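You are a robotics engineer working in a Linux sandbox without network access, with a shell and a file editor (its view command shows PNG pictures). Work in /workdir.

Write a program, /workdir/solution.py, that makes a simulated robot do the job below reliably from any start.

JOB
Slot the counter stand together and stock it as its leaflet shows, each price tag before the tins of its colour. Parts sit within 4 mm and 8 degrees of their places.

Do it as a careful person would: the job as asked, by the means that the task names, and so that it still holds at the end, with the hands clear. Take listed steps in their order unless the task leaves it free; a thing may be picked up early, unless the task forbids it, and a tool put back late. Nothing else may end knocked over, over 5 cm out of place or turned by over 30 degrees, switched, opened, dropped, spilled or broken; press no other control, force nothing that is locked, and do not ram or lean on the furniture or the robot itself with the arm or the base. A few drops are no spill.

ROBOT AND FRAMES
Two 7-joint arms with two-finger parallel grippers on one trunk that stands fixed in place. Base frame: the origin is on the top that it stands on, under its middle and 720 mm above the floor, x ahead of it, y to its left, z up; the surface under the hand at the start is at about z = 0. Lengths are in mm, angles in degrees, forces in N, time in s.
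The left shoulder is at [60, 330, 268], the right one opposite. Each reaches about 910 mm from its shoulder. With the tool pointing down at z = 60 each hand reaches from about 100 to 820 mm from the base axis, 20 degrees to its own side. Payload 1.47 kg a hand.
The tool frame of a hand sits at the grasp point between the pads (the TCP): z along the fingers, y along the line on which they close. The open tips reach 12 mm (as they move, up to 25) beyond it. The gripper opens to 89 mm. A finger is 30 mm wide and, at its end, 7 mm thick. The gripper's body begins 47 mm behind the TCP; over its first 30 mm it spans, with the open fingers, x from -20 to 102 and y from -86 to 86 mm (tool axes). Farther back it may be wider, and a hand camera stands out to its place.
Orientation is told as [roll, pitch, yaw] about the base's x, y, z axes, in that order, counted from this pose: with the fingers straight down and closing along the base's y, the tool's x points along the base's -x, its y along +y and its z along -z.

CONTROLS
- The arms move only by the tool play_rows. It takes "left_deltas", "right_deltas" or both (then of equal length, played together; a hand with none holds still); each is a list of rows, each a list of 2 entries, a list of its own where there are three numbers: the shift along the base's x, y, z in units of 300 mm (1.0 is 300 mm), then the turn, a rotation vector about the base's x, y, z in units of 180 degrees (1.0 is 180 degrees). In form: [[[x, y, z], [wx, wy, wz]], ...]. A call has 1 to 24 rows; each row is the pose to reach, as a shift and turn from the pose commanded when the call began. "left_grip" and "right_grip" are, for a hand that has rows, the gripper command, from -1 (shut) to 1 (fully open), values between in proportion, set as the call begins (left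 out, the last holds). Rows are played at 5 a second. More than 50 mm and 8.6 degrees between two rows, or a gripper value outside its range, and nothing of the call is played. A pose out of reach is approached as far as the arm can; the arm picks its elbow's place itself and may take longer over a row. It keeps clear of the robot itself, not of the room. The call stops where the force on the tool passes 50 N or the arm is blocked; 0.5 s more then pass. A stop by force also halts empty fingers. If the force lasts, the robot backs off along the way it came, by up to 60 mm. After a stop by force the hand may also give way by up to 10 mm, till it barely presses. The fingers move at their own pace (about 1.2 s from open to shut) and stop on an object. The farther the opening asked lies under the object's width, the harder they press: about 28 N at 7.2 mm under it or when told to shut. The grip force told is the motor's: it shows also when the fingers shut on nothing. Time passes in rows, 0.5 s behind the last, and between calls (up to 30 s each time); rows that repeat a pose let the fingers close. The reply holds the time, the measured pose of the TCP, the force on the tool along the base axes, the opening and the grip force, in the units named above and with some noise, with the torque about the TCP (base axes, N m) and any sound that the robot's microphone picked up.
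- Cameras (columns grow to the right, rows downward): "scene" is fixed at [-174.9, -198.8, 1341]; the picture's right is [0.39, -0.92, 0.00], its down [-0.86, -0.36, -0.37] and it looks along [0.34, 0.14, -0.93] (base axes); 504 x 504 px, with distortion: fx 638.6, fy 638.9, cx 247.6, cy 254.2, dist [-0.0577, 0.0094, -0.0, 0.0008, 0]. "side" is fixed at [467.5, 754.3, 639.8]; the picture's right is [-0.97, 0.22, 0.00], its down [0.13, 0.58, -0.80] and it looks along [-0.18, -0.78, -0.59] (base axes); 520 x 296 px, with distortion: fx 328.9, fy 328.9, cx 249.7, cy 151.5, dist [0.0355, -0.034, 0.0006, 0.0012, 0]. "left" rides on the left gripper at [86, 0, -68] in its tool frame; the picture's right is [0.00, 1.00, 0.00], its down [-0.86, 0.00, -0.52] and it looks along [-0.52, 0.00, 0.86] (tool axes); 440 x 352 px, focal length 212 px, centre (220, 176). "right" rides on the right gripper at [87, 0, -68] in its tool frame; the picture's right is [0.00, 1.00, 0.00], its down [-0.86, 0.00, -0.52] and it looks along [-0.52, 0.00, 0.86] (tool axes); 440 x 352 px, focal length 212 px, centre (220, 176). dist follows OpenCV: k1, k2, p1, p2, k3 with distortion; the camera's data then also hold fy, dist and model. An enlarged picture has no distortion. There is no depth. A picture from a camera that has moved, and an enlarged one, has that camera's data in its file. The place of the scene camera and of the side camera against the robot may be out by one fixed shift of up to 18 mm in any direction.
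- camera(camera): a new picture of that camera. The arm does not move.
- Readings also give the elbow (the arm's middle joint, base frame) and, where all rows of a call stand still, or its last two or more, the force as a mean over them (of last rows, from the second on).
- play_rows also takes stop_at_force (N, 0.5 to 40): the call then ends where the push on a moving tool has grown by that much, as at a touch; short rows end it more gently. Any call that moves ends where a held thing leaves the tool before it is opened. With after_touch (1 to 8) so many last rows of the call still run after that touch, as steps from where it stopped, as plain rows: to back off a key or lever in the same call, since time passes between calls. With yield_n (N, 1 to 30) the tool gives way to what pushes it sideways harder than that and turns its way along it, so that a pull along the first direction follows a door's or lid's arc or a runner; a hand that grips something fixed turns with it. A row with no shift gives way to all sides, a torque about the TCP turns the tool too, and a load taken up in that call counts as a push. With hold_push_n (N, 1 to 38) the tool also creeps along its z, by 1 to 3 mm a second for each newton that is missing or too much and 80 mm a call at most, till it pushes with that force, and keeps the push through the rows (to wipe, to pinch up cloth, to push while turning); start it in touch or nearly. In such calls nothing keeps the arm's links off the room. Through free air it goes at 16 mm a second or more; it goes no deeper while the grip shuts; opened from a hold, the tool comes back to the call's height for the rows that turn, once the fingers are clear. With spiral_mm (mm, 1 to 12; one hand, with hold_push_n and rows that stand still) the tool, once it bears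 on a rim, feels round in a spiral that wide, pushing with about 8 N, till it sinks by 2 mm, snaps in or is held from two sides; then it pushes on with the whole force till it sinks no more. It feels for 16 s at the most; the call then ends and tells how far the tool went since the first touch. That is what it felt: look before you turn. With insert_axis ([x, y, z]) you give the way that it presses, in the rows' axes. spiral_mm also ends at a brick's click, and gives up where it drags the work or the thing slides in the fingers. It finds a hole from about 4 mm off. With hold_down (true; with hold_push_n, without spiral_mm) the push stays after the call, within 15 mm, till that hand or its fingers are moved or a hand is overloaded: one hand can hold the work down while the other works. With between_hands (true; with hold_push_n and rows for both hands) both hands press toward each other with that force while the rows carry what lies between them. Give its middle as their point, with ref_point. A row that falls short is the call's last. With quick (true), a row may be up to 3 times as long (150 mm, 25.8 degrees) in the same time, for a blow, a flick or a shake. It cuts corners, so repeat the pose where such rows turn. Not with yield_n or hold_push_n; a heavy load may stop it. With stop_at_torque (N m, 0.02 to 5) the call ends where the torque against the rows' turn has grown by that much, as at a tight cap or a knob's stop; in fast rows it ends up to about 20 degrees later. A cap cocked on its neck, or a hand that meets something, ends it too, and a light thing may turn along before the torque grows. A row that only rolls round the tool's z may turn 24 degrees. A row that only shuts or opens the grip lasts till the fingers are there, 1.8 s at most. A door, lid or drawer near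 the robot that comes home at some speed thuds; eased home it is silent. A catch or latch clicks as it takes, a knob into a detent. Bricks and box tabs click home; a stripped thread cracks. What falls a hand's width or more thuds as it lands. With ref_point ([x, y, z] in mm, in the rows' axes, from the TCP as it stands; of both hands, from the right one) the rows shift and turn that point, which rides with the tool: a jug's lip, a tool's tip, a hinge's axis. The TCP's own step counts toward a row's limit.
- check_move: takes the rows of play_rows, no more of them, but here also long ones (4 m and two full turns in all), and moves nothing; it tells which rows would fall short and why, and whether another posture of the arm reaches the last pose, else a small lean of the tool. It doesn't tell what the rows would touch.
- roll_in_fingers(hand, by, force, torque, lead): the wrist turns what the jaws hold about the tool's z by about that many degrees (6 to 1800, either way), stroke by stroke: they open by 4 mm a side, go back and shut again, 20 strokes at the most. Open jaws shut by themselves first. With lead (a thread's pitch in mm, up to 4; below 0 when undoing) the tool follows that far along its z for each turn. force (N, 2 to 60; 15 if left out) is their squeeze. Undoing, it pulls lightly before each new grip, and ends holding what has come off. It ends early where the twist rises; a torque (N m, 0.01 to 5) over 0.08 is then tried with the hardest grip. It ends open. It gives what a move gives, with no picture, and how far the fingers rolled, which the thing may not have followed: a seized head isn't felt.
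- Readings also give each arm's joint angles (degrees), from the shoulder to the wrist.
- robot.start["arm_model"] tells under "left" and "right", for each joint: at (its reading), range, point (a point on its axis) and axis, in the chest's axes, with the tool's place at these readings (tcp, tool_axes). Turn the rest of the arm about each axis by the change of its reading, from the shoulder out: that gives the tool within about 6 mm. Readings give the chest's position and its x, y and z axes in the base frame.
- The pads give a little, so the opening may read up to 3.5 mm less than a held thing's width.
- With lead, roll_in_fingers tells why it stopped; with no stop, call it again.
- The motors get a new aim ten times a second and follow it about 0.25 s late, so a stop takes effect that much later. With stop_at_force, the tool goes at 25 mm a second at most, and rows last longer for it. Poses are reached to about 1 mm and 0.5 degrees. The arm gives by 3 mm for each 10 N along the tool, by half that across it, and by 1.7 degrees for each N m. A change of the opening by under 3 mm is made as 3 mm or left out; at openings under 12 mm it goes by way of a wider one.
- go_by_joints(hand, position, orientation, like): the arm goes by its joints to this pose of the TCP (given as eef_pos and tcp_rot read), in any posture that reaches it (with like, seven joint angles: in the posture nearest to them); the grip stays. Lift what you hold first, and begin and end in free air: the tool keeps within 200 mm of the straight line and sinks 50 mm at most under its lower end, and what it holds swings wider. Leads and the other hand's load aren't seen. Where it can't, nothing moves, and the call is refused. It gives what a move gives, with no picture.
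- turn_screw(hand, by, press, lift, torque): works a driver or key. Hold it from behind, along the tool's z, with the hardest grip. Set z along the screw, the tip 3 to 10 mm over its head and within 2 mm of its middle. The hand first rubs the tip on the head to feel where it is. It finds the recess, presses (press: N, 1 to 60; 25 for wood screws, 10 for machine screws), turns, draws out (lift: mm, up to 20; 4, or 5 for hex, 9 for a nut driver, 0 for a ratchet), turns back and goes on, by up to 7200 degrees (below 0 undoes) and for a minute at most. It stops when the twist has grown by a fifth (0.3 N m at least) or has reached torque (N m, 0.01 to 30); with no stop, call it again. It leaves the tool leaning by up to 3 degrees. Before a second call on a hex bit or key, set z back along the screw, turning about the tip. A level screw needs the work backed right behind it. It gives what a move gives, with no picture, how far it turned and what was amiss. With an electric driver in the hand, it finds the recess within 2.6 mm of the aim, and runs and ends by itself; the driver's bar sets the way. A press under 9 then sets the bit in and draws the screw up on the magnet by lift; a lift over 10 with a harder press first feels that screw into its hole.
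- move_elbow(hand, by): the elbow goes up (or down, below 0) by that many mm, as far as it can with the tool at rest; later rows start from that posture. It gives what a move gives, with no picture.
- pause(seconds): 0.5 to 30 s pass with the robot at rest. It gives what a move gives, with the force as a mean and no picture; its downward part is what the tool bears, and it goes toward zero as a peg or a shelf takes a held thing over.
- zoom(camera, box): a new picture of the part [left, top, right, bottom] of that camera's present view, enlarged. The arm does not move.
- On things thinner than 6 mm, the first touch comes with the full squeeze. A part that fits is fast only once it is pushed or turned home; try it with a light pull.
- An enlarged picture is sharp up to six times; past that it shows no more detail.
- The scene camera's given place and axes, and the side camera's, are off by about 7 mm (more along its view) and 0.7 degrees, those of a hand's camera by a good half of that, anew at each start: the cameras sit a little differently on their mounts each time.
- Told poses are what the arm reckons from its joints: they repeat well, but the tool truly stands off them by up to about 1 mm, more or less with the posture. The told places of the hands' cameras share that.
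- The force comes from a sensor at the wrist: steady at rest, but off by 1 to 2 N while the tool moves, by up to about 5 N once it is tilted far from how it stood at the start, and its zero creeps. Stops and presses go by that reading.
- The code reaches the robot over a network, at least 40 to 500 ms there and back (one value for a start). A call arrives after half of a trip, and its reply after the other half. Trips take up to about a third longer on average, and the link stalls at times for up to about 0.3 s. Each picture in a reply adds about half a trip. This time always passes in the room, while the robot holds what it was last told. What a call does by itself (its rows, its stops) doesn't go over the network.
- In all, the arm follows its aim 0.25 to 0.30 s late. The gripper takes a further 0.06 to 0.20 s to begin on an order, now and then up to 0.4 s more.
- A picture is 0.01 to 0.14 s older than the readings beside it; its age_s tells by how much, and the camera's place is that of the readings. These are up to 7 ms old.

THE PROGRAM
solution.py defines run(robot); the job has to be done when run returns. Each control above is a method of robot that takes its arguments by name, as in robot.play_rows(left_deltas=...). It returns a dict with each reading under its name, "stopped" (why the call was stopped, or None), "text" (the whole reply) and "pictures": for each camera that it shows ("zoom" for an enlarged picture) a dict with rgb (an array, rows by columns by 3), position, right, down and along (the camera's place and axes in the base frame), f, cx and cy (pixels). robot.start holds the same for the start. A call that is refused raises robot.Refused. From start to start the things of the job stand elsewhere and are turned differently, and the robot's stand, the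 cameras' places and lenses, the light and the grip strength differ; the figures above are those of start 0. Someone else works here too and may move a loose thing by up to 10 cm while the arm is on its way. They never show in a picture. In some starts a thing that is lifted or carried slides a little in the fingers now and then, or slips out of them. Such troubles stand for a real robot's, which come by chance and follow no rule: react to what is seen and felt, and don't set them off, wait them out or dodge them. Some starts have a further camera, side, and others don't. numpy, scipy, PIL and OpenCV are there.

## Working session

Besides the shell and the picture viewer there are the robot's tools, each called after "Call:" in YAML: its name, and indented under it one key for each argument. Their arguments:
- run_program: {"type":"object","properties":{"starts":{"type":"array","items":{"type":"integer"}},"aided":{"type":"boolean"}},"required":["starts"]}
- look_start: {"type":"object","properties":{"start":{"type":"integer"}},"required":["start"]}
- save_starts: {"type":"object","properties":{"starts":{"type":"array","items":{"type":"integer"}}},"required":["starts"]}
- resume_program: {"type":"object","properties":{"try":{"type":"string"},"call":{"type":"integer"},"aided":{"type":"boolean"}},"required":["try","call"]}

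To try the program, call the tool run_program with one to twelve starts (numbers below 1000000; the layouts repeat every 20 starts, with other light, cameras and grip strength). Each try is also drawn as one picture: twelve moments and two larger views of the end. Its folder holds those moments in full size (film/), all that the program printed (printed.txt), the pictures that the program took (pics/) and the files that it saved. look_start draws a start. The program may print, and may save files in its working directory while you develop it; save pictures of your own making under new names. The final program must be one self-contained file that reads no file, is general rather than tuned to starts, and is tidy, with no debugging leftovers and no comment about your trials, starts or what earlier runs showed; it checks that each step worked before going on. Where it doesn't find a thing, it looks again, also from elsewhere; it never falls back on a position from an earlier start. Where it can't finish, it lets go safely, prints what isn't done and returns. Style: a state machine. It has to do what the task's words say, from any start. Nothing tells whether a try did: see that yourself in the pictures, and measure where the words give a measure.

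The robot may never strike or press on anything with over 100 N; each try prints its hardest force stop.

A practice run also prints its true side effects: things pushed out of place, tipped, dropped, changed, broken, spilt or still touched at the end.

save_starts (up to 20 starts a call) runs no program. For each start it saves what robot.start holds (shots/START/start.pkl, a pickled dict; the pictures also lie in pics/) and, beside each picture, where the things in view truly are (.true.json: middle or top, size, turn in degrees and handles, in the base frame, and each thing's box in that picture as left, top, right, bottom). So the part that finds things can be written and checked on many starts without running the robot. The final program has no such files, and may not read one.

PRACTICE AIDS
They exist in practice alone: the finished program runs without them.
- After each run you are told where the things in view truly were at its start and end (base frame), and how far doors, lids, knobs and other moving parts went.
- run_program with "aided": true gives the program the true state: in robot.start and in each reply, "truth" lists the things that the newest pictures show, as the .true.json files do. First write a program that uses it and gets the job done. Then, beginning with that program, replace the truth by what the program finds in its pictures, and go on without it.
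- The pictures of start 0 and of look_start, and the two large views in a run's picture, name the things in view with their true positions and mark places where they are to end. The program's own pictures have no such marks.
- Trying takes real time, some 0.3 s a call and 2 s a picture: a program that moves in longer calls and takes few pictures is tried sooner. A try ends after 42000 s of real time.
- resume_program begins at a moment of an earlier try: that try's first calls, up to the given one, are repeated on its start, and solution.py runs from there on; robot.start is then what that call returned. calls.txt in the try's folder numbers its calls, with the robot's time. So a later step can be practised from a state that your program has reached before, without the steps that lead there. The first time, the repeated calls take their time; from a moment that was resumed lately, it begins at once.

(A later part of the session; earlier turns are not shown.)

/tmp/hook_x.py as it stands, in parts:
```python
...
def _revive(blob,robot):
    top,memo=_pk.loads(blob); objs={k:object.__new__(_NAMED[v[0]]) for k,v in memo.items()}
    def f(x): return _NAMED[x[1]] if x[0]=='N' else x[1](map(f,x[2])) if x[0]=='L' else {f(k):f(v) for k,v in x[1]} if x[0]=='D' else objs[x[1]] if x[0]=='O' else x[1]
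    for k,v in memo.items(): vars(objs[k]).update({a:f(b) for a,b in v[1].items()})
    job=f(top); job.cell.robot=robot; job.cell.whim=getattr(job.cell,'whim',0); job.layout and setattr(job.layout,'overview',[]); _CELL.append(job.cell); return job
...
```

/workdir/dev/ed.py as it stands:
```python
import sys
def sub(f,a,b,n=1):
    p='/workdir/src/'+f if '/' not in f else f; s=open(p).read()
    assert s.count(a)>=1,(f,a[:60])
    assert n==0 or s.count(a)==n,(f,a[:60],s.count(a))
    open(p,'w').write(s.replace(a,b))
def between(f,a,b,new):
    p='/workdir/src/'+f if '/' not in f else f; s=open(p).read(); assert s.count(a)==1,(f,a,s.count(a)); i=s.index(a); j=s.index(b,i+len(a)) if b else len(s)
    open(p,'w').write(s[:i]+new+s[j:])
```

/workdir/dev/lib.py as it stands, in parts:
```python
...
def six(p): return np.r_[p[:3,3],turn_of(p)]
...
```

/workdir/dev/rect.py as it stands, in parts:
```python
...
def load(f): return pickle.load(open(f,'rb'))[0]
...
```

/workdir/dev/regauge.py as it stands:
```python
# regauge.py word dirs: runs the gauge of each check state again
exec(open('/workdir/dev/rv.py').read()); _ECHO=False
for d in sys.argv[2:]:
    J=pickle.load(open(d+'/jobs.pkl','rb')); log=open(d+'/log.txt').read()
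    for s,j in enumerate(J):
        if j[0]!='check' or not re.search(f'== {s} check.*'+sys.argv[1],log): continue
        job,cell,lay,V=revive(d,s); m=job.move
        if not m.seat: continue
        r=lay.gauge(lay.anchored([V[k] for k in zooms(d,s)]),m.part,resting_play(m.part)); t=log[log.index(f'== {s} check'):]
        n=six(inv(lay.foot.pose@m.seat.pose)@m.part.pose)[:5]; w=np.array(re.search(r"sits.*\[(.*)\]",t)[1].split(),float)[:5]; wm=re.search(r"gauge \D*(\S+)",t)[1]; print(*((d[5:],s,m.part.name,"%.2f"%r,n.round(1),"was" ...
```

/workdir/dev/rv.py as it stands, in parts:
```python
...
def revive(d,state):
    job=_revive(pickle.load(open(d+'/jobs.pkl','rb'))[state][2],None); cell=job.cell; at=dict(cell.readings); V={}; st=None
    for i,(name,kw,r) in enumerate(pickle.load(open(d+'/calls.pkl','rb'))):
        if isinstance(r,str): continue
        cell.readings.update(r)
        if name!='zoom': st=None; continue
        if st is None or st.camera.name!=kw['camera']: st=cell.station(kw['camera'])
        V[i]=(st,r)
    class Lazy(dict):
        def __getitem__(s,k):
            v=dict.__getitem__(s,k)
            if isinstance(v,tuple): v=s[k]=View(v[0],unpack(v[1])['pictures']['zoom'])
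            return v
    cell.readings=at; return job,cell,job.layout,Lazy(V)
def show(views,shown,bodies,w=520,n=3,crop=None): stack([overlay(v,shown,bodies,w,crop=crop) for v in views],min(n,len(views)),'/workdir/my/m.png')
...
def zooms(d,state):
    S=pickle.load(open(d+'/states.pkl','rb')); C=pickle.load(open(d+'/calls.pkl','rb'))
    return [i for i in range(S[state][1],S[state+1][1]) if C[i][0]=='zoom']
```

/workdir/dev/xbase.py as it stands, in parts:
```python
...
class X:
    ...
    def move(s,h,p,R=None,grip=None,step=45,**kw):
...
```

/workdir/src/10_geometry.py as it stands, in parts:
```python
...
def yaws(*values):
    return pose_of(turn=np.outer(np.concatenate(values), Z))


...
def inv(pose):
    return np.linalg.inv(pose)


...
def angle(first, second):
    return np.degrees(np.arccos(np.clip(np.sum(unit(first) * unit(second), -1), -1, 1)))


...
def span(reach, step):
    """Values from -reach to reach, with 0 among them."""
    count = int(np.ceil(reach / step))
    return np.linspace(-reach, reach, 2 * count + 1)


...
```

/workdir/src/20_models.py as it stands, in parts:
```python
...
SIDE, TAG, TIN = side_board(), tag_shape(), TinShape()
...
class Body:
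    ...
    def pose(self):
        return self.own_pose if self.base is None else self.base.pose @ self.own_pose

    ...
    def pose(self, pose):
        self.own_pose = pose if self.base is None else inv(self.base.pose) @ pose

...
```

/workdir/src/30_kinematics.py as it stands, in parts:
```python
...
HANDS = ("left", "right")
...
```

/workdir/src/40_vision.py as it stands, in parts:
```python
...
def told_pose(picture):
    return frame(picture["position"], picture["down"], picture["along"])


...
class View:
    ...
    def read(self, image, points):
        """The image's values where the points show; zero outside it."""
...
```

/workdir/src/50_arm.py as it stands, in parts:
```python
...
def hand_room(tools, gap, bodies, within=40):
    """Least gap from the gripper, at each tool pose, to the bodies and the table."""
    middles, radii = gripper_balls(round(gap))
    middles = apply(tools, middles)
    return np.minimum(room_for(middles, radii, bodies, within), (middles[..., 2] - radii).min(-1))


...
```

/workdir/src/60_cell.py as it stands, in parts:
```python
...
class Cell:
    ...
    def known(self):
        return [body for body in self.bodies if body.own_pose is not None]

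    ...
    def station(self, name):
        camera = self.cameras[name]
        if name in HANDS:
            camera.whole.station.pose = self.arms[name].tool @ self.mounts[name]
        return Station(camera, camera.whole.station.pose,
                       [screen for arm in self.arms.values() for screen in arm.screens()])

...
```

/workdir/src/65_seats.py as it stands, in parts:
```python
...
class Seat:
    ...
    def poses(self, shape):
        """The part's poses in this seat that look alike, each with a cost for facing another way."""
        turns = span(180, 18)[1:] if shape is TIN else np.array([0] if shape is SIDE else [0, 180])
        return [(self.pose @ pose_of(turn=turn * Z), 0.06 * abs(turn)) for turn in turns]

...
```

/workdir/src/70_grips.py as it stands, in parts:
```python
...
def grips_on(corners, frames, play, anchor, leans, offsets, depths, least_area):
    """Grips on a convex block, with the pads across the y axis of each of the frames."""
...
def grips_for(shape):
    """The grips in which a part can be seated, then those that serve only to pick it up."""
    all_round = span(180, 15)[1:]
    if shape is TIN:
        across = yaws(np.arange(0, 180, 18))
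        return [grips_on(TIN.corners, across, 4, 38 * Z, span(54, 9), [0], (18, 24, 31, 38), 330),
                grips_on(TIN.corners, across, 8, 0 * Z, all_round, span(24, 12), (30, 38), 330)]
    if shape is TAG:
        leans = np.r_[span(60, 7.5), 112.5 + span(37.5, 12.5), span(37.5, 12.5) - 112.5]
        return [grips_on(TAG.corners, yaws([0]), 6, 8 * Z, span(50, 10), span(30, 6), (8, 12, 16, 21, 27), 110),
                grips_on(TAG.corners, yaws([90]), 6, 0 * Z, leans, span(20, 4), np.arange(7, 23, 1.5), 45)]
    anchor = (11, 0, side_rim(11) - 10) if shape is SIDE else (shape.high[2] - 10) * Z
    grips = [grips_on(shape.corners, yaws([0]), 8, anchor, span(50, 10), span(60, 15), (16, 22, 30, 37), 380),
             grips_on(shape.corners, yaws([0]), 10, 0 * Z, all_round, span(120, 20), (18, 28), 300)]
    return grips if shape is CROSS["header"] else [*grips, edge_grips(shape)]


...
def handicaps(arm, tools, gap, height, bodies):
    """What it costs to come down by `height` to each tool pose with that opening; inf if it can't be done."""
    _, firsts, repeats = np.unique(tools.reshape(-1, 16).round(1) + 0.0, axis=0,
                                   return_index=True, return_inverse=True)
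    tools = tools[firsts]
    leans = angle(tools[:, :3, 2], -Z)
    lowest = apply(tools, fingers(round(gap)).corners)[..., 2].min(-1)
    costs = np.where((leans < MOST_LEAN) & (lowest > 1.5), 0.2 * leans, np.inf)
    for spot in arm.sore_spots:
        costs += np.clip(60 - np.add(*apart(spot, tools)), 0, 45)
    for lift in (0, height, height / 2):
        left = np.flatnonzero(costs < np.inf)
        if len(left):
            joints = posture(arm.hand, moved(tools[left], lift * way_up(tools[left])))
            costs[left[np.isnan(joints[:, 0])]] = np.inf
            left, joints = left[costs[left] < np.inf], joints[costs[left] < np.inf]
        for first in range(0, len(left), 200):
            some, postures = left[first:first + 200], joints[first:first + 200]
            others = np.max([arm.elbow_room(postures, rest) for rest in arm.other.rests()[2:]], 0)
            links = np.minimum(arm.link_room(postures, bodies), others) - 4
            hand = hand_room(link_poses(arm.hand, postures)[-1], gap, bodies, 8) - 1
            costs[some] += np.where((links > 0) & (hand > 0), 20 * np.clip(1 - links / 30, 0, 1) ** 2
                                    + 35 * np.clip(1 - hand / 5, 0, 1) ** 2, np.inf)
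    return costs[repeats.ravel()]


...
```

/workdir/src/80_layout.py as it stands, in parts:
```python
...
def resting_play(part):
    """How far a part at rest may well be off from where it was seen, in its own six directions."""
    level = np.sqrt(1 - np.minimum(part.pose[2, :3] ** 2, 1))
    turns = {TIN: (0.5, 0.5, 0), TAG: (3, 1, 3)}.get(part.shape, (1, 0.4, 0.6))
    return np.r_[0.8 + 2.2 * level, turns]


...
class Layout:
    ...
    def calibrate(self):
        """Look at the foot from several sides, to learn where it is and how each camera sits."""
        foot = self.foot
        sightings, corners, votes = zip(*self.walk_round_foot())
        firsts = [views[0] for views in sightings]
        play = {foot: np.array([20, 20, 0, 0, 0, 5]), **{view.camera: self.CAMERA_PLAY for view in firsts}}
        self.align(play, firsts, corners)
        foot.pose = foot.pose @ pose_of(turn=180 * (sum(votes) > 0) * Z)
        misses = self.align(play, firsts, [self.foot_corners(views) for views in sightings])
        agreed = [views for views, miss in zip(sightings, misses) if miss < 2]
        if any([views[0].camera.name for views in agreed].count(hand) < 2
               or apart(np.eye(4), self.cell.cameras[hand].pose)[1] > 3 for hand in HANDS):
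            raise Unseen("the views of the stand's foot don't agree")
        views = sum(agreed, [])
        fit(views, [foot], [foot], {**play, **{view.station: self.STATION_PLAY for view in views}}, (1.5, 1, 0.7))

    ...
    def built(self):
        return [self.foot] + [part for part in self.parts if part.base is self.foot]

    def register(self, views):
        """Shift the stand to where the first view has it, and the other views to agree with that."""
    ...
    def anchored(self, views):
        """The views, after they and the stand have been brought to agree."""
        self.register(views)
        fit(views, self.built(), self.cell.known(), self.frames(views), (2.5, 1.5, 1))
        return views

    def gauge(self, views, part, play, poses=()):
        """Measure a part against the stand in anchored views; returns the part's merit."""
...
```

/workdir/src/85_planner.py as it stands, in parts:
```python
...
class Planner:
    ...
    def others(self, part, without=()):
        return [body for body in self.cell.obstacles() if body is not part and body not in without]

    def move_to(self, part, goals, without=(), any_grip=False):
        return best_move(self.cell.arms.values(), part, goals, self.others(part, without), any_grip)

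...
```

```bash
cd /workdir && sed -i 's/if miss < 2\]/if miss < 3]/' src/80_layout.py && cat > /tmp/t10.py <<'E'
exec(open('/workdir/dev/rv.py').read()); _ECHO=False
for d in ('runs/038_start82','runs/036_start45'):
  J=pickle.load(open(d+'/jobs.pkl','rb')); seen=set()
  for s,j in enumerate(J):
    if j[0]!='reach': continue
    job=_revive(j[2],None); m=job.move
    if m.part.shape is not TIN or not m.seat or tuple(m.seat.pose[:2,3]) in seen: continue
    seen.add(tuple(m.seat.pose[:2,3])); o=[]
    for dep in (18,24,31,38):
        G=[grips_on(TIN.corners, yaws(np.arange(0, 180, 18)), 4, 38 * Z, span(54, 9), [0], [dep], 330)]; grips_for=lambda sh:G
        mv=job.planner.move_to(m.part,[(job.layout.foot.pose@p,c) for p,c in m.seat.poses(TIN)]); B=job.planner.others(m.part)
        o.append('-' if not mv else '%d(l%d r%.1f/%.1f)'%(mv.cost,angle(mv.grip[:3,2],-Z),hand_room((m.part.pose@mv.grip)[None],49,B)[0],hand_room((mv.goal@mv.grip)[None],49,B)[0]))
    print(m.seat.pose[:2,3],*o)
E
python3 /tmp/t10.py
```

```text
[-62.  33.] 76(l17 r14.4/6.0) 65(l17 r16.2/12.8) 85(l17 r16.2/9.7) 91(l26 r9.9/8.0)
[ 0. 33.] 88(l8 r13.1/1.9) 81(l8 r13.1/1.9) 101(l8 r13.1/1.9) 99(l8 r13.2/1.9)
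[62. 33.] 83(l0 r40.0/1.6) 84(l8 r40.0/1.6) 104(l8 r40.0/1.6) 103(l8 r39.4/1.6)
[-62. -33.] 63(l0 r22.8/5.4) 61(l8 r9.2/5.1) 85(l0 r4.9/3.9) 99(l0 r4.9/2.0)
[  0. -33.] 75(l0 r40.0/2.5) 76(l0 r40.0/2.5) 91(l0 r40.0/2.5) 89(l0 r37.5/2.5)
[ 62. -33.] 98(l8 r11.8/1.1) 91(l8 r10.9/1.1) 107(l53 r33.8/4.5) 111(l8 r8.7/1.1)
[-62.  33.] 65(l8 r18.2/13.8) 57(l8 r19.0/8.2) 85(l17 r19.9/10.7) 83(l17 r19.9/6.6)
[ 0. 33.] 69(l8 r12.0/4.3) 62(l8 r12.0/4.3) 86(l8 r7.3/3.5) 88(l17 r7.4/4.1)
[62. 33.] 67(l0 r15.0/3.3) 66(l8 r19.6/3.5) 87(l8 r16.8/3.4) 93(l17 r12.5/3.5)
[-62. -33.] 65(l8 r14.6/13.2) 57(l8 r13.6/10.3) 78(l8 r12.5/5.6) 86(l8 r11.4/3.4)
[  0. -33.] 78(l0 r40.0/2.1) 79(l8 r40.0/2.1) 94(l0 r40.0/2.1) 91(l0 r40.0/2.1)
[ 62. -33.] 81(l8 r13.4/2.7) 74(l8 r12.5/2.7) 94(l8 r11.5/2.7) 95(l8 r10.4/2.4)
```

```bash
cd /workdir && sed -n 130,141p src/30_kinematics.py
```

```text
@lru_cache(maxsize=None)
def gripper_balls(gap):
    """Small balls that cover the gripper's surface."""
    middles, radii = [], []
    for shape, cell, radius in ((fingers(gap), 4, 0.5), (HOUSING, 9, 3), (CAMERA_CASE, 9, 4)):
        _, kept = np.unique(np.floor(shape.feelers / cell), axis=0, return_index=True)
        middles.append(shape.feelers[kept])
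        radii.append(np.full(len(kept), radius))
    return np.vstack(middles), np.concatenate(radii)
```

```bash
cd /workdir && cat > /tmp/e.py <<'E'
exec(open('dev/ed.py').read())
sub('70_grips.py','(18, 24, 31, 38), 330)','(18, 24, 30, 36), 450)')
sub('70_grips.py','''    for lift in (0, height, height / 2):
''','''    tightness = np.zeros(len(tools))
    for lift in (0, height, height / 2):
''')
sub('70_grips.py','''20 * np.clip(1 - links / 30, 0, 1) ** 2
                                    + 35 * np.clip(1 - hand / 5, 0, 1) ** 2, np.inf)
    return costs[repeats.ravel()]''','''20 * np.clip(1 - links / 30, 0, 1) ** 2, np.inf)
            tightness[some] = np.clip(1 - hand / 5, tightness[some], 1)
    return (costs + 40 * tightness**2)[repeats.ravel()]''')
E
python3 /tmp/e.py; (python3 dev/regauge.py '' runs/038_start86 runs/038_start87 2>&1 | cut -c1-150 > /tmp/o1 &  python3 /tmp/t10.py | head -6; wait); cat /tmp/o1
```

```text
[-62.  33.] 80(l17 r14.4/6.0) 69(l17 r16.2/12.8) 62(l17 r16.2/9.7) 67(l26 r9.9/8.0)
[ 0. 33.] 96(l8 r13.1/1.9) 87(l8 r13.1/1.9) 81(l8 r13.1/1.9) 78(l8 r13.2/1.9)
[62. 33.] 91(l0 r40.0/1.6) 90(l8 r40.0/1.6) 85(l8 r40.0/1.6) 83(l8 r39.4/1.6)
[-62. -33.] 66(l0 r4.9/5.4) 58(l0 r4.9/5.3) 60(l0 r4.9/3.9) 76(l0 r4.9/2.0)
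[  0. -33.] 82(l0 r40.0/2.5) 74(l0 r40.0/2.5) 70(l0 r40.0/2.5) 67(l0 r37.5/2.5)
[ 62. -33.] 107(l8 r11.8/1.1) 96(l36 r34.3/5.0) 94(l8 r9.8/1.1) 91(l8 r8.7/1.1)
...038_start86 48 middle board 0.53 [ 0.4 -0.1 -0.7 -0.4 -0.3] was 0.54 [ 0.2 -0.5 -1.8 -0.5 -0.3] 
038_start86 57 front board 0.53 [ 0.  -0.6  0.8 -0.3  0.1] was 0.51 [-0.3 -0.4 -0.2 -0.7 -0.4] 
...038_start86 100 strawberry tin 0.65 [-2.9 -0.2 -0.6  0.  -0.2] was 0.66 [ 0.6  0.7 -1.7  0.4 -0. ] 
.038_start86 124 header board 0.61 [ 0.4 -0.4  3.6 -0.5 -0.5] was 0.63 [ 5.3 -0.5 -0.2 -0.6 -0.3] 
038_start86 134 header board 0.59 [ 2.7  1.6 -3.8  1.7 -1.1] was 0.61 [ 1.6  1.2 -1.5  1.4 -0.2] 
038_start86 146 middle board 0.62 [ 0.2  0.3 -1.4  0.1 -0.1] was 0.61 [ 0.2 -0.  -1.2 -0.7 -0. ] 
................
```

```bash
cd /workdir && cat > /tmp/t11.py <<'E'
exec(open('/workdir/dev/rv.py').read()); _ECHO=False
for d in ('runs/038_start86','runs/038_start87'):
    job,cell,lay,V=revive(d,100); E=[]
    for k in V:
        st,r=dict.__getitem__(V,k)
        if st.camera.name in HANDS: E.append(six(inv(st.pose)@told_pose(r['pictures']['zoom'])))
    E=np.array(E); print(np.abs(E).mean(0),np.abs(E).max(0))
d='runs/038_start86'; job,cell,lay,V=revive(d,100); views=[V[k] for k in zooms(d,100)]; s0=views[1].station.pose; f0=lay.foot.pose
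lay.register(views); print((lay.foot.pose-f0)[:3,3],(views[1].station.pose-s0)[:3,3]); lay.anchored(views); part=job.move.part; lay.gauge(views,part,resting_play(part)); print(six(inv(f0)@lay.foot.pose),six(inv(s0)@views[1].station.pose),six(inv(lay.foot.pose@job.move.seat.pose)@part.pose))
show(views,[*lay.built(),part],cell.known(),600)
E
python3 /tmp/t11.py
```

```text
[0.26 0.32 0.24 0.09 0.08 0.05] [1.25 1.15 1.1  0.47 0.41 0.3 ]
[0.27 0.33 0.25 0.09 0.1  0.08] [1.36 1.45 1.09 0.5  0.34 0.34]
[ 3. -1.  0.] [-2. -1.  0.]
[ 3.92  0.16 -0.41 -0.07  0.05 -0.  ] [ 2.91  0.73  1.7   0.06 -0.13 -0.16] [-2.92 -0.22 -0.57  0.01 -0.18  0.26]
```

View /workdir/my/m.png

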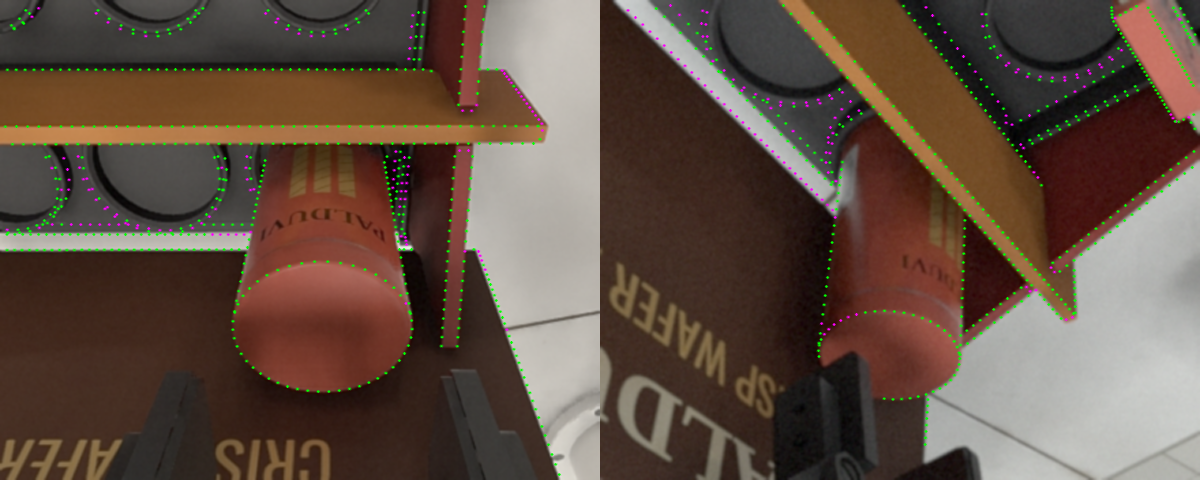

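```bash
cd /workdir; wc -l src/*; cat src/60_cell.py
```

```text
   225 src/10_geometry.py
   174 src/20_models.py
   141 src/30_kinematics.py
   370 src/40_vision.py
   294 src/50_arm.py
   116 src/60_cell.py
    55 src/65_seats.py
   175 src/70_grips.py
   479 src/80_layout.py
   123 src/85_planner.py
   378 src/90_job.py
  2530 total
# -------------------------------------------------------------------- cell

class Cell:
    """The robot, its cameras, and the model of what stands round it."""

    def __init__(self, robot):
        self.robot, self.readings = robot, dict(robot.start)
        self.arms = {hand: Arm(self, hand) for hand in HANDS}
        self.whim = 0  # how much chance has a say in where to look from
        self.forget()
        self.mounts = {hand: inv(arm.tool) @ self.cameras[hand].whole.eye for hand, arm in self.arms.items()}

    def forget(self):
        """Know nothing but the robot, and its cameras as they are told."""
        self.cameras = {name: Camera(name, picture) for name, picture in self.robot.start["pictures"].items()}
        self.bodies = [Body("pole", POLE, pose=np.eye(4))]
        self.keep_out = [HEAD, LOW_ZONE, TALL_ZONE]

    def call(self, control, **arguments):
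        try:
            reply = getattr(self.robot, control)(**arguments)
        except self.robot.Refused as refusal:
            raise Setback(f"{control} was refused: {refusal}") from refusal
        self.readings.update(reply)
        for arm in self.arms.values():
            if arm.load is not None:
                arm.load.pose = arm.tool @ arm.hold
        return reply

    def known(self):
        return [body for body in self.bodies if body.own_pose is not None]

    def obstacles(self):
        loads = [arm.load for arm in self.arms.values()]
        return [body for body in self.known() if body not in loads] + [
            Body("zone", shape, pose=np.eye(4)) for shape in self.keep_out]

    def station(self, name):
        camera = self.cameras[name]
        if name in HANDS:
            camera.whole.station.pose = self.arms[name].tool @ self.mounts[name]
        return Station(camera, camera.whole.station.pose,
                       [screen for arm in self.arms.values() for screen in arm.screens()])

    def shoot(self, station, points=None, grain=0.5):
        """Up to four enlarged views that cover the points, at about `grain` mm a pixel or finer."""
        whole = station.camera.whole
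        boxes = [np.r_[0, 0, whole.size]]
        if points is not None:
            pixels, margin = whole.pixels(points), 2 + 8 / whole.pixel_size(points.mean(0))
            low = np.clip(pixels.min(0) - margin, 0, whole.size)
            size = np.clip(pixels.max(0) + margin, 0, whole.size) - low
            zoom = np.clip(whole.pixel_size(points.mean(0)) / grain, 1, 6)
            counts = np.clip(np.ceil(size * zoom / whole.size - 0.2), 1, 2)
            half = whole.size * np.clip((size / counts / whole.size).max(), 1 / 6, 1) / 2
            middles = np.clip(low + (grid(*map(np.arange, counts)) + 0.5) * size / counts, half, whole.size - half)
            boxes = np.hstack([middles - half, middles + half])
        return [View(station, self.call("zoom", camera=station.camera.name, box=box.tolist())["pictures"]["zoom"])
                for box in boxes]

    def viewpoints(self, arm, points, towards):
        """Postures from which the arm's camera sees the points, each with a cost, the best first."""
        middle = (points.min(0) + points.max(0)) / 2
        nearest = max(1.7 * norm(points - middle).max(), 190)
        ways = grid(np.arange(0, 360, 20), (15, 30, 45, 60))
        ways = np.vstack([Rotation.from_euler("ZY", ways, degrees=True).apply(Z), unit(towards)])
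        offsets = np.vstack([ways * (nearest + more) for more in (0, 70, 160, 270)])
        bodies = [*self.known(), Balls(*arm_balls(arm.other.hand, arm.other.joints)), *arm.other.screens()[1:]]
        here = arm.tool @ self.mounts[arm.hand]
        into_tool = inv(self.mounts[arm.hand] @ pose_of(turn=10 * X))
        rolls = pose_of(turn=np.outer(np.arange(0, 360, 20), Z))
        joints, costs = [], []
        for index, offset in enumerate([here[:3, 3] - middle, *offsets]):
            astray = angle(offset, np.array(towards)).min()
            if astray > 75:
                continue
            tools = frame(middle + offset, X, -offset) @ rolls @ into_tool if index else arm.tool[None]
            postures = posture(arm.hand, tools) if index else arm.joints[None]
            usable = ~np.isnan(postures[:, 0])
            if not usable.any():
                continue
            hidden = np.any([body.hides(middle + offset, points, -0.3) for body in bodies], 0)
            local = apply(inv(tools[usable] @ self.mounts[arm.hand]), points)
            beside = (np.abs(local[..., :2] / np.maximum(local[..., 2:], 1) + (0, 0.2)) > (1, 0.62)).any(-1)
            joints.append(postures[usable])
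            costs.append(astray + 90 * (hidden | beside).mean(-1) + 0.03 * norm(offset) + 10 * bool(index)
                         + self.whim * CHANCE.random()
                         + 0.05 * np.abs(postures[usable] - arm.joints).max(-1)
                         + 0.1 * angle(tools[usable, :3, 2], -Z)
                         + 0.08 * np.maximum(SENSE[arm.hand] * tools[usable, 1, 3], 0))
        if not costs:
            return []
        joints, costs = np.vstack(joints), np.concatenate(costs)
        return [(costs[index], arm, joints[index]) for index in np.argsort(costs)]

    def look(self, points, towards, arms=None, busy=None):
        """Bring a hand's camera to where it sees the points, from about one of the directions.

        With `busy`, the other arm stays where it is and keeps room for these postures.
        """
        choices = [choice for arm in arms or self.arms.values()
                   for choice in self.viewpoints(arm, points[thinned(len(points), 60)], towards)]
        tries = 0
        for _, arm, joints in sorted(choices, key=lambda choice: choice[0]):
            if busy is not None and arm.other.elbow_room(busy, joints).min() < 35:
                continue
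            if np.array_equal(joints, arm.joints):
                return self.station(arm.hand)
            if tries < 5 and arm.room(joints[None], busy is None)[0] > 35:
                tries += 1
                if arm.route(joints, busy is None) is not None:
                    arm.travel(joints)
                    return self.station(arm.hand)
        raise Unseen("no place to look from")
```

```bash
cd /workdir; cat src/90_job.py
```

```text
# ----------------------------------------------------------- state machine

class State(Enum):
    """Each state is the name of its method in Job."""
    DRAW_IN = "draw_in"
    CALIBRATE = "calibrate"
    CHART = "chart"
    CHOOSE = "choose"
    REACH = "reach"
    GRASP = "grasp"
    SLIDE = "slide"
    CARRY = "carry"
    HAND_OVER = "hand_over"
    AIM = "aim"
    LOWER = "lower"
    PRESS = "press"
    EASE_OFF = "ease_off"
    SET_DOWN = "set_down"
    RELEASE = "release"
    CHECK = "check"
    INSPECT = "inspect"
    RECOVER = "recover"
    GIVE_UP = "give_up"
    DONE = None


class Job:
    """The state machine. Each state does one step, checks it, and returns the next state."""

    GOOD_FIT, TRUE_FIT = (3.2, 6.5), (2.4, 1.5)  # by how far a part may be shifted and turned in its seat
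    MOST_TRIES, MOST_SETBACKS = 12, 40
    NUDGES = 1.5 * np.array([0 * X, 0 * X, X, -X, Y, -Y])  # added to the aim, after so many misses

    def __init__(self, robot):
        self.cell = Cell(robot)
        self.layout = self.planner = None
        self.seats, self.move = [], None
        self.spot = None  # the tool pose at which the hand is to work next
        self.resume, self.setbacks, self.misses = State.DRAW_IN, 0, 0

    def run(self, state=State.DRAW_IN):
        while state is not State.DONE:
            try:
                state = getattr(self, state.value)()
            except Setback as setback:
                print(f"Setback: {setback}.")
                self.setbacks, self.cell.whim = self.setbacks + 1, min(self.cell.whim + 12, 48)
                state = State.RECOVER if self.setbacks < self.MOST_SETBACKS else State.GIVE_UP

    # getting to know the place

    def draw_in(self):
        for arm in self.cell.arms.values():
            arm.draw_in()
        self.resume = State.CALIBRATE
        return self.resume

    def calibrate(self):
        self.cell.forget()
        self.layout = Layout(self.cell)
        self.planner = Planner(self.cell, self.layout)
        self.layout.take_overview()
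        self.layout.find_anywhere(self.layout.foot, np.arange(0, 360, 7.5))
        self.layout.calibrate()
        return State.CHART

    def chart(self):
        self.layout.find_surroundings()
        self.layout.find_boards()
        self.layout.find_goods()
        self.seats = seats_for(self.layout.flavours)
        self.resume, self.cell.whim, self.layout.overview = State.INSPECT, 0, []
        return State.CHOOSE

    # one part

    def choose(self):
        seat = next((seat for seat in self.seats if seat.part is None), None)
        if seat is None:
            return State.INSPECT
        seat.tries += 1
        if seat.tries > self.MOST_TRIES:
            return State.GIVE_UP
        self.layout.update(seat.name)
        self.move, self.misses = self.planner.next_move(seat), 0
        return State.REACH

    def hover(self, pose, grip):
        """Bring the hand over the place where it holds the part in that pose."""
        arm, part, tool = self.move.arm, self.move.part, pose @ grip
        self.spot = tool
        height = clear_height(part.shape, pose, [body for body in self.cell.obstacles() if body is not part])
        arm.travel(*posture(arm.hand, moved(tool, np.outer((height, height / 2, 0), way_up(tool)))))

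    def second_look(self, pose, towards):
        """A station of the other hand's camera, or else of the scene's, to see the part at about that pose."""
        arm = self.move.arm
        busy = posture(arm.hand, moved(pose @ self.move.grip, np.outer((0, 70, 140), Z)))
        try:
            return self.cell.look(edge_points(self.move.part), towards, [arm.other],
                                  np.vstack([arm.joints, busy[~np.isnan(busy[:, 0])]]))
        except Unseen:
            return self.cell.station("scene")

    def confirm(self):
        """Measure the loose part under the hand; False if it isn't there."""
        cell, part = self.cell, self.move.part
        views = cell.shoot(cell.station(self.move.arm.hand), part.corners, 1)
        if share_in_sight(views, part, cell.known()) < 0.15:
            views += cell.shoot(self.second_look(part.pose, SLANTS), part.corners, 1)
        return self.layout.confirm(views, part, resting_play(part))

    def reach(self):
        move, planned = self.move, self.move.part.pose
        move.arm.set_gap(move.width + move.play)
        self.hover(planned, move.grip)
        if not self.layout.audit(self.cell.shoot(self.cell.station(move.arm.hand))):
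            return State.CHOOSE
        return State.GRASP if self.confirm() and np.less(apart(planned, move.part.pose), (6, 20)).all() else State.CHOOSE

    def close_on(self, move, pose):
        """Bring the fingers round the part, which has that pose, and shut them."""
        arm, tool = move.arm, pose @ move.grip
        arm.glide(moved(tool, 45 * way_up(tool)), 15)
        arm.feel_to(tool, 4)
        arm.set_gap(0)
        if not -3.5 < arm.gap - move.width < 3:
            arm.set_gap(max(arm.gap, move.width) + move.play)
            raise Setback(f"the fingers missed the {move.part.name}")
        arm.other.load = None
        arm.load, arm.hold = move.part, inv(move.grip)

    def let_go(self, move):
        arm = move.arm
        arm.load = None
        arm.set_gap(move.width + move.play)
        arm.glide(moved(arm.target, 45 * way_up(arm.target)), 8)

    def check_hold(self):
        arm = self.move.arm
        if arm.gap < max(self.move.width / 2, self.move.width - 6):
            self.layout.lose(arm.load)
            arm.load = self.spot = None
            raise Setback(f"the {self.move.part.name} slipped out of the fingers")

    def height(self):
        """How high the part is over its goal."""
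        return self.move.part.place[2] - self.move.goal[2, 3]

    def engaged(self):
        """Whether the part is so far in its seat that pulling it out could take others along."""
        move = self.move
        return bool(move.seat and self.height() < 0.55 * move.seat.lead and apart(move.part.pose, move.goal)[1] < 12
                    and norm((move.part.pose - move.goal)[:2, 3]) < 8)

    def grasp(self):
        move, arm, source = self.move, self.move.arm, self.layout.squared(self.move.part)
        self.close_on(move, source)
        if move.slides:
            return State.SLIDE
        if self.engaged():
            return State.AIM
        tool = arm.target
        arm.feel_to(moved(tool, 30 * Z), force=15)
        arm.glide(moved(tool, clear_height(move.part.shape, source, self.cell.obstacles()) * Z), 15)
        return State.CARRY

    def slide(self):
        arm = self.move.arm
        arm.feel_to(moved(arm.target, 2 * Z), force=15)
        arm.feel_to(moved(arm.target, (self.move.goal - self.move.part.pose)[:3, 3] * [1, 1, 0]), force=10)
        return State.SET_DOWN

    def carry(self):
        move = self.move
        self.check_hold()
        self.hover(move.goal, inv(move.arm.hold))
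        self.check_hold()
        return State.HAND_OVER if move.then else State.AIM if move.seat else State.SET_DOWN

    def hand_over(self):
        """Hold the part out, measure it, and take it with the other hand."""
        cell, part, give, take = self.cell, self.move.part, self.move, self.move.then
        give.arm.glide(give.goal @ inv(give.arm.hold), 15)
        take.arm.set_gap(take.width + 2 * take.play)
        tool = part.pose @ take.grip
        start = posture(take.arm.hand, moved(tool, [PASSING_WAY * way_up(tool)]))[0]
        take.arm.follow(None if np.isnan(start[0]) else take.arm.route(start))
        views = [view for hand in HANDS for view in cell.shoot(cell.station(hand), part.corners, 1)]
        self.check_hold()
        scan(views, part, cell.known(), slid(give.arm.tool, give.arm.hold, 12), 1.5)
        if climb(views, part, cell.known(), 3 * ANY_WAY) < self.layout.SURE:
            raise Setback(f"the {part.name} is not seen in the fingers")
        give.arm.hold = inv(give.arm.tool) @ part.pose
        self.close_on(take, part.pose)
        self.move, self.misses = take, 0
        self.let_go(give)
        give.arm.park()
        return State.CARRY

    def watch(self):
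        """Views of the seat and the part, from the working hand and from the other one."""
        move, arm, cell = self.move, self.move.arm, self.cell
        corners = apply(move.goal, move.part.shape.corners)
        points = np.vstack([corners, corners + (move.seat.lead + 6) * Z, move.goal[:3, 3] + grid(*[(-40, 40)] * 3)])
        views, ways = cell.shoot(cell.station(arm.hand), points, 1), move.seat.watched_from(self.layout.foot)
        for towards in [ways] if share_in_sight(views, move.part, cell.known()) > 0.1 else [ways[:1], ways[-1:]]:
            views += cell.shoot(self.second_look(move.goal, towards), points, 1)
        return self.layout.anchored(views)

    def aim(self):
        """Come down to just over the seat, and measure how the part hangs against it."""
        move, arm, part, foot = self.move, self.move.arm, self.move.part, self.layout.foot
        in_foot, before = inv(foot.pose) @ move.goal, foot.pose
        if self.height() > move.seat.lead + 8:
            self.layout.follow_foot(self.cell.shoot(self.cell.station(arm.hand)))
            move.goal = foot.pose @ in_foot
            if apart(before, foot.pose)[0] > 8:
                return State.CARRY
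            if arm.glide(moved(move.goal @ inv(arm.hold), (move.seat.lead + 6) * Z), 5, stop_at_force=5):
                self.misses += 1
                arm.glide(moved(arm.tool, 8 * Z))
        self.check_hold()
        merit = self.layout.gauge(self.watch(), part, held_play(arm.hold),
                                  slid(arm.tool, arm.hold, 32 if self.misses else 16))
        move.goal = foot.pose @ in_foot
        self.check_hold()
        if merit < self.layout.SURE:
            raise Setback(f"the {part.name} is not seen in the fingers")
        arm.hold = inv(arm.tool) @ part.pose
        if hand_room((move.goal @ inv(arm.hold))[None], arm.gap, self.cell.obstacles())[0] < -1:
            raise Setback(f"the {part.name} has slid too far in the fingers")
        return State.LOWER

    def lower(self):
        """Lead the part into its seat with a light touch."""
        move, arm = self.move, self.move.arm
        for offset in move.seat.way_from(self.height()):
            offset = self.layout.foot.pose[:3, :3] @ (offset + self.NUDGES[self.misses % len(self.NUDGES)])
            if arm.glide(moved(move.goal @ inv(arm.hold), offset), 2, stop_at_force=min(8 + 2 * self.misses, 20)):
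                return State.EASE_OFF
        return State.PRESS

    def press(self):
        """Press the part down until it bears, and tell by the depth whether it is home."""
        move, arm = self.move, self.move.arm
        weight = arm.force[2]
        for force in move.seat.pushes:
            stopped = arm.glide(moved(move.goal @ inv(arm.hold), -(5 + 0.45 * force) * Z), 2, stop_at_force=force)
            self.check_hold()
            if self.height() < 1.5:
                break
        if self.height() > 2.5 or not (stopped or arm.force[2] > weight + 3):
            return State.EASE_OFF
        if arm.force[2] > weight + 2:
            arm.glide(moved(arm.tool, 0.5 * Z))
        return State.RELEASE

    def ease_off(self):
        """Draw back a little from what is in the part's way, to measure again."""
        self.check_hold()
        self.misses += 1
        if self.misses >= len(self.NUDGES):
            raise Setback(f"the {self.move.part.name} did not go home")
        self.move.arm.glide(moved(self.move.arm.tool, 8 * Z))
        return State.AIM

    def set_down(self):
        """Let the part down in a spare place until it bears, which is early if it has slid in the fingers."""
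        move, arm = self.move, self.move.arm
        tool, weight = moved(arm.target, -2 * Z) if move.slides else move.goal @ inv(arm.hold), arm.force[2]
        bears = (not move.slides and arm.glide(moved(tool, 10 * Z), 4, stop_at_force=5)
                 or arm.glide(moved(tool, -8 * Z), 2, stop_at_force=4) or arm.force[2] > weight + 2)
        self.check_hold()
        if not bears or self.height() > 22:
            raise Setback(f"the {move.part.name} did not come to rest")
        return State.RELEASE

    def release(self):
        self.let_go(self.move)
        return State.CHECK

    def check(self):
        """See how the part has come to rest; where it did not go home, the stand may be to blame."""
        move, arm, part = self.move, self.move.arm, self.move.part
        dropped = moved(part.pose, np.outer(np.arange(0, self.height() - 2, 1.5), -Z))
        if move.seat is None:
            part.pose = move.goal
            self.confirm()
        elif self.layout.gauge(self.watch(), part, resting_play(part), dropped) < self.layout.SURE:
            self.layout.lose(part)
        elif self.accept(part, move.seat):
            self.cell.whim = 0
        self.spot = None
        arm.rise()
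        return State.INSPECT if self.misses > 2 else State.CHOOSE

    def sits(self, part, seat):
        """Whether the part is in the seat; the sides have to stand true until the header is on."""
        pose = inv(self.layout.foot.pose @ seat.pose) @ part.pose
        turn = max(angle(pose[:3, 2], Z), 0 if part.shape is TIN else angle(np.abs(pose[:3, 0]), X))
        strict = part.shape is SIDE and len(self.layout.built()) <= 3
        return np.less((norm(pose[:3, 3]), turn), self.TRUE_FIT if strict else self.GOOD_FIT).all()

    def accept(self, part, seat):
        """Count the part as built in if it sits, and else as loose."""
        seat.part = part if self.sits(part, seat) else None
        part.rest_on(seat.part and self.layout.foot)
        return seat.part is part

    # the end, and trouble

    def inspect(self):
        """Look over all that is in or by its seat, twice if in doubt; what doesn't sit is done again."""
        layout = self.layout
        doubts = [(part, seat) for seat in self.seats for part in self.cell.known()
                  if part.name == seat.name and apart(layout.foot.pose @ seat.pose, part.pose)[0] < 15]
        for last in (False, True):
            views = layout.look_at_stand(0.5 * last) if doubts or not last else []
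            for part, seat in list(doubts):
                start = part.pose
                if layout.gauge(views, part, resting_play(part)) < layout.SURE:
                    part.pose = start
                    if last:
                        layout.lose(part)
                        seat.part = None
                elif self.accept(part, seat):
                    doubts.remove((part, seat))
        if not all(seat.part for seat in self.seats):
            return State.CHOOSE
        for arm in self.cell.arms.values():
            arm.park()
        print("The stand is built and stocked.")
        return State.DONE

    def recover(self):
        """Get the hands clear; then go on with the part in hand, put it aside, or take stock."""
        move = self.move
        if move and move.arm.load:
            self.check_hold()
            if self.engaged():
                return State.RELEASE
        for arm in self.cell.arms.values():
            arm.rise()
        self.misses += 1
        if move and move.arm.load and self.misses < 3 and not move.slides:
            return State.CARRY
        if self.spot is not None:
            move.arm.sore_spots.append(self.spot)
            self.spot = None
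            if not move.arm.load and move.part.pose is not None:
                self.layout.lose(move.part)
        if not (move and move.arm.load):
            return self.resume
        self.move = self.planner.put_aside(move) or move
        return State.CARRY if self.misses < 12 else State.GIVE_UP

    def give_up(self):
        """Set down what is held, clear the hands and tell what is left to do."""
        if self.move and self.move.arm.load:
            arm, aside = self.move.arm, not self.engaged() and self.planner.put_aside(self.move)
            with suppress(Setback):
                if aside:
                    self.hover(aside.goal, aside.grip)
            with suppress(Setback):
                arm.glide(moved(arm.tool, -arm.load.corners[:, 2].min() * Z), 3, stop_at_force=4)
                self.let_go(self.move)
        for arm in self.cell.arms.values():
            with suppress(Setback):
                arm.rise()
                arm.park()
        left = [seat.name for seat in self.seats if seat.part is None] if self.seats else ["the whole stand"]
        print("Not done:", ", ".join(left) or "the last look over the stand")
        return State.DONE


def run(robot):
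    Job(robot).run()
```

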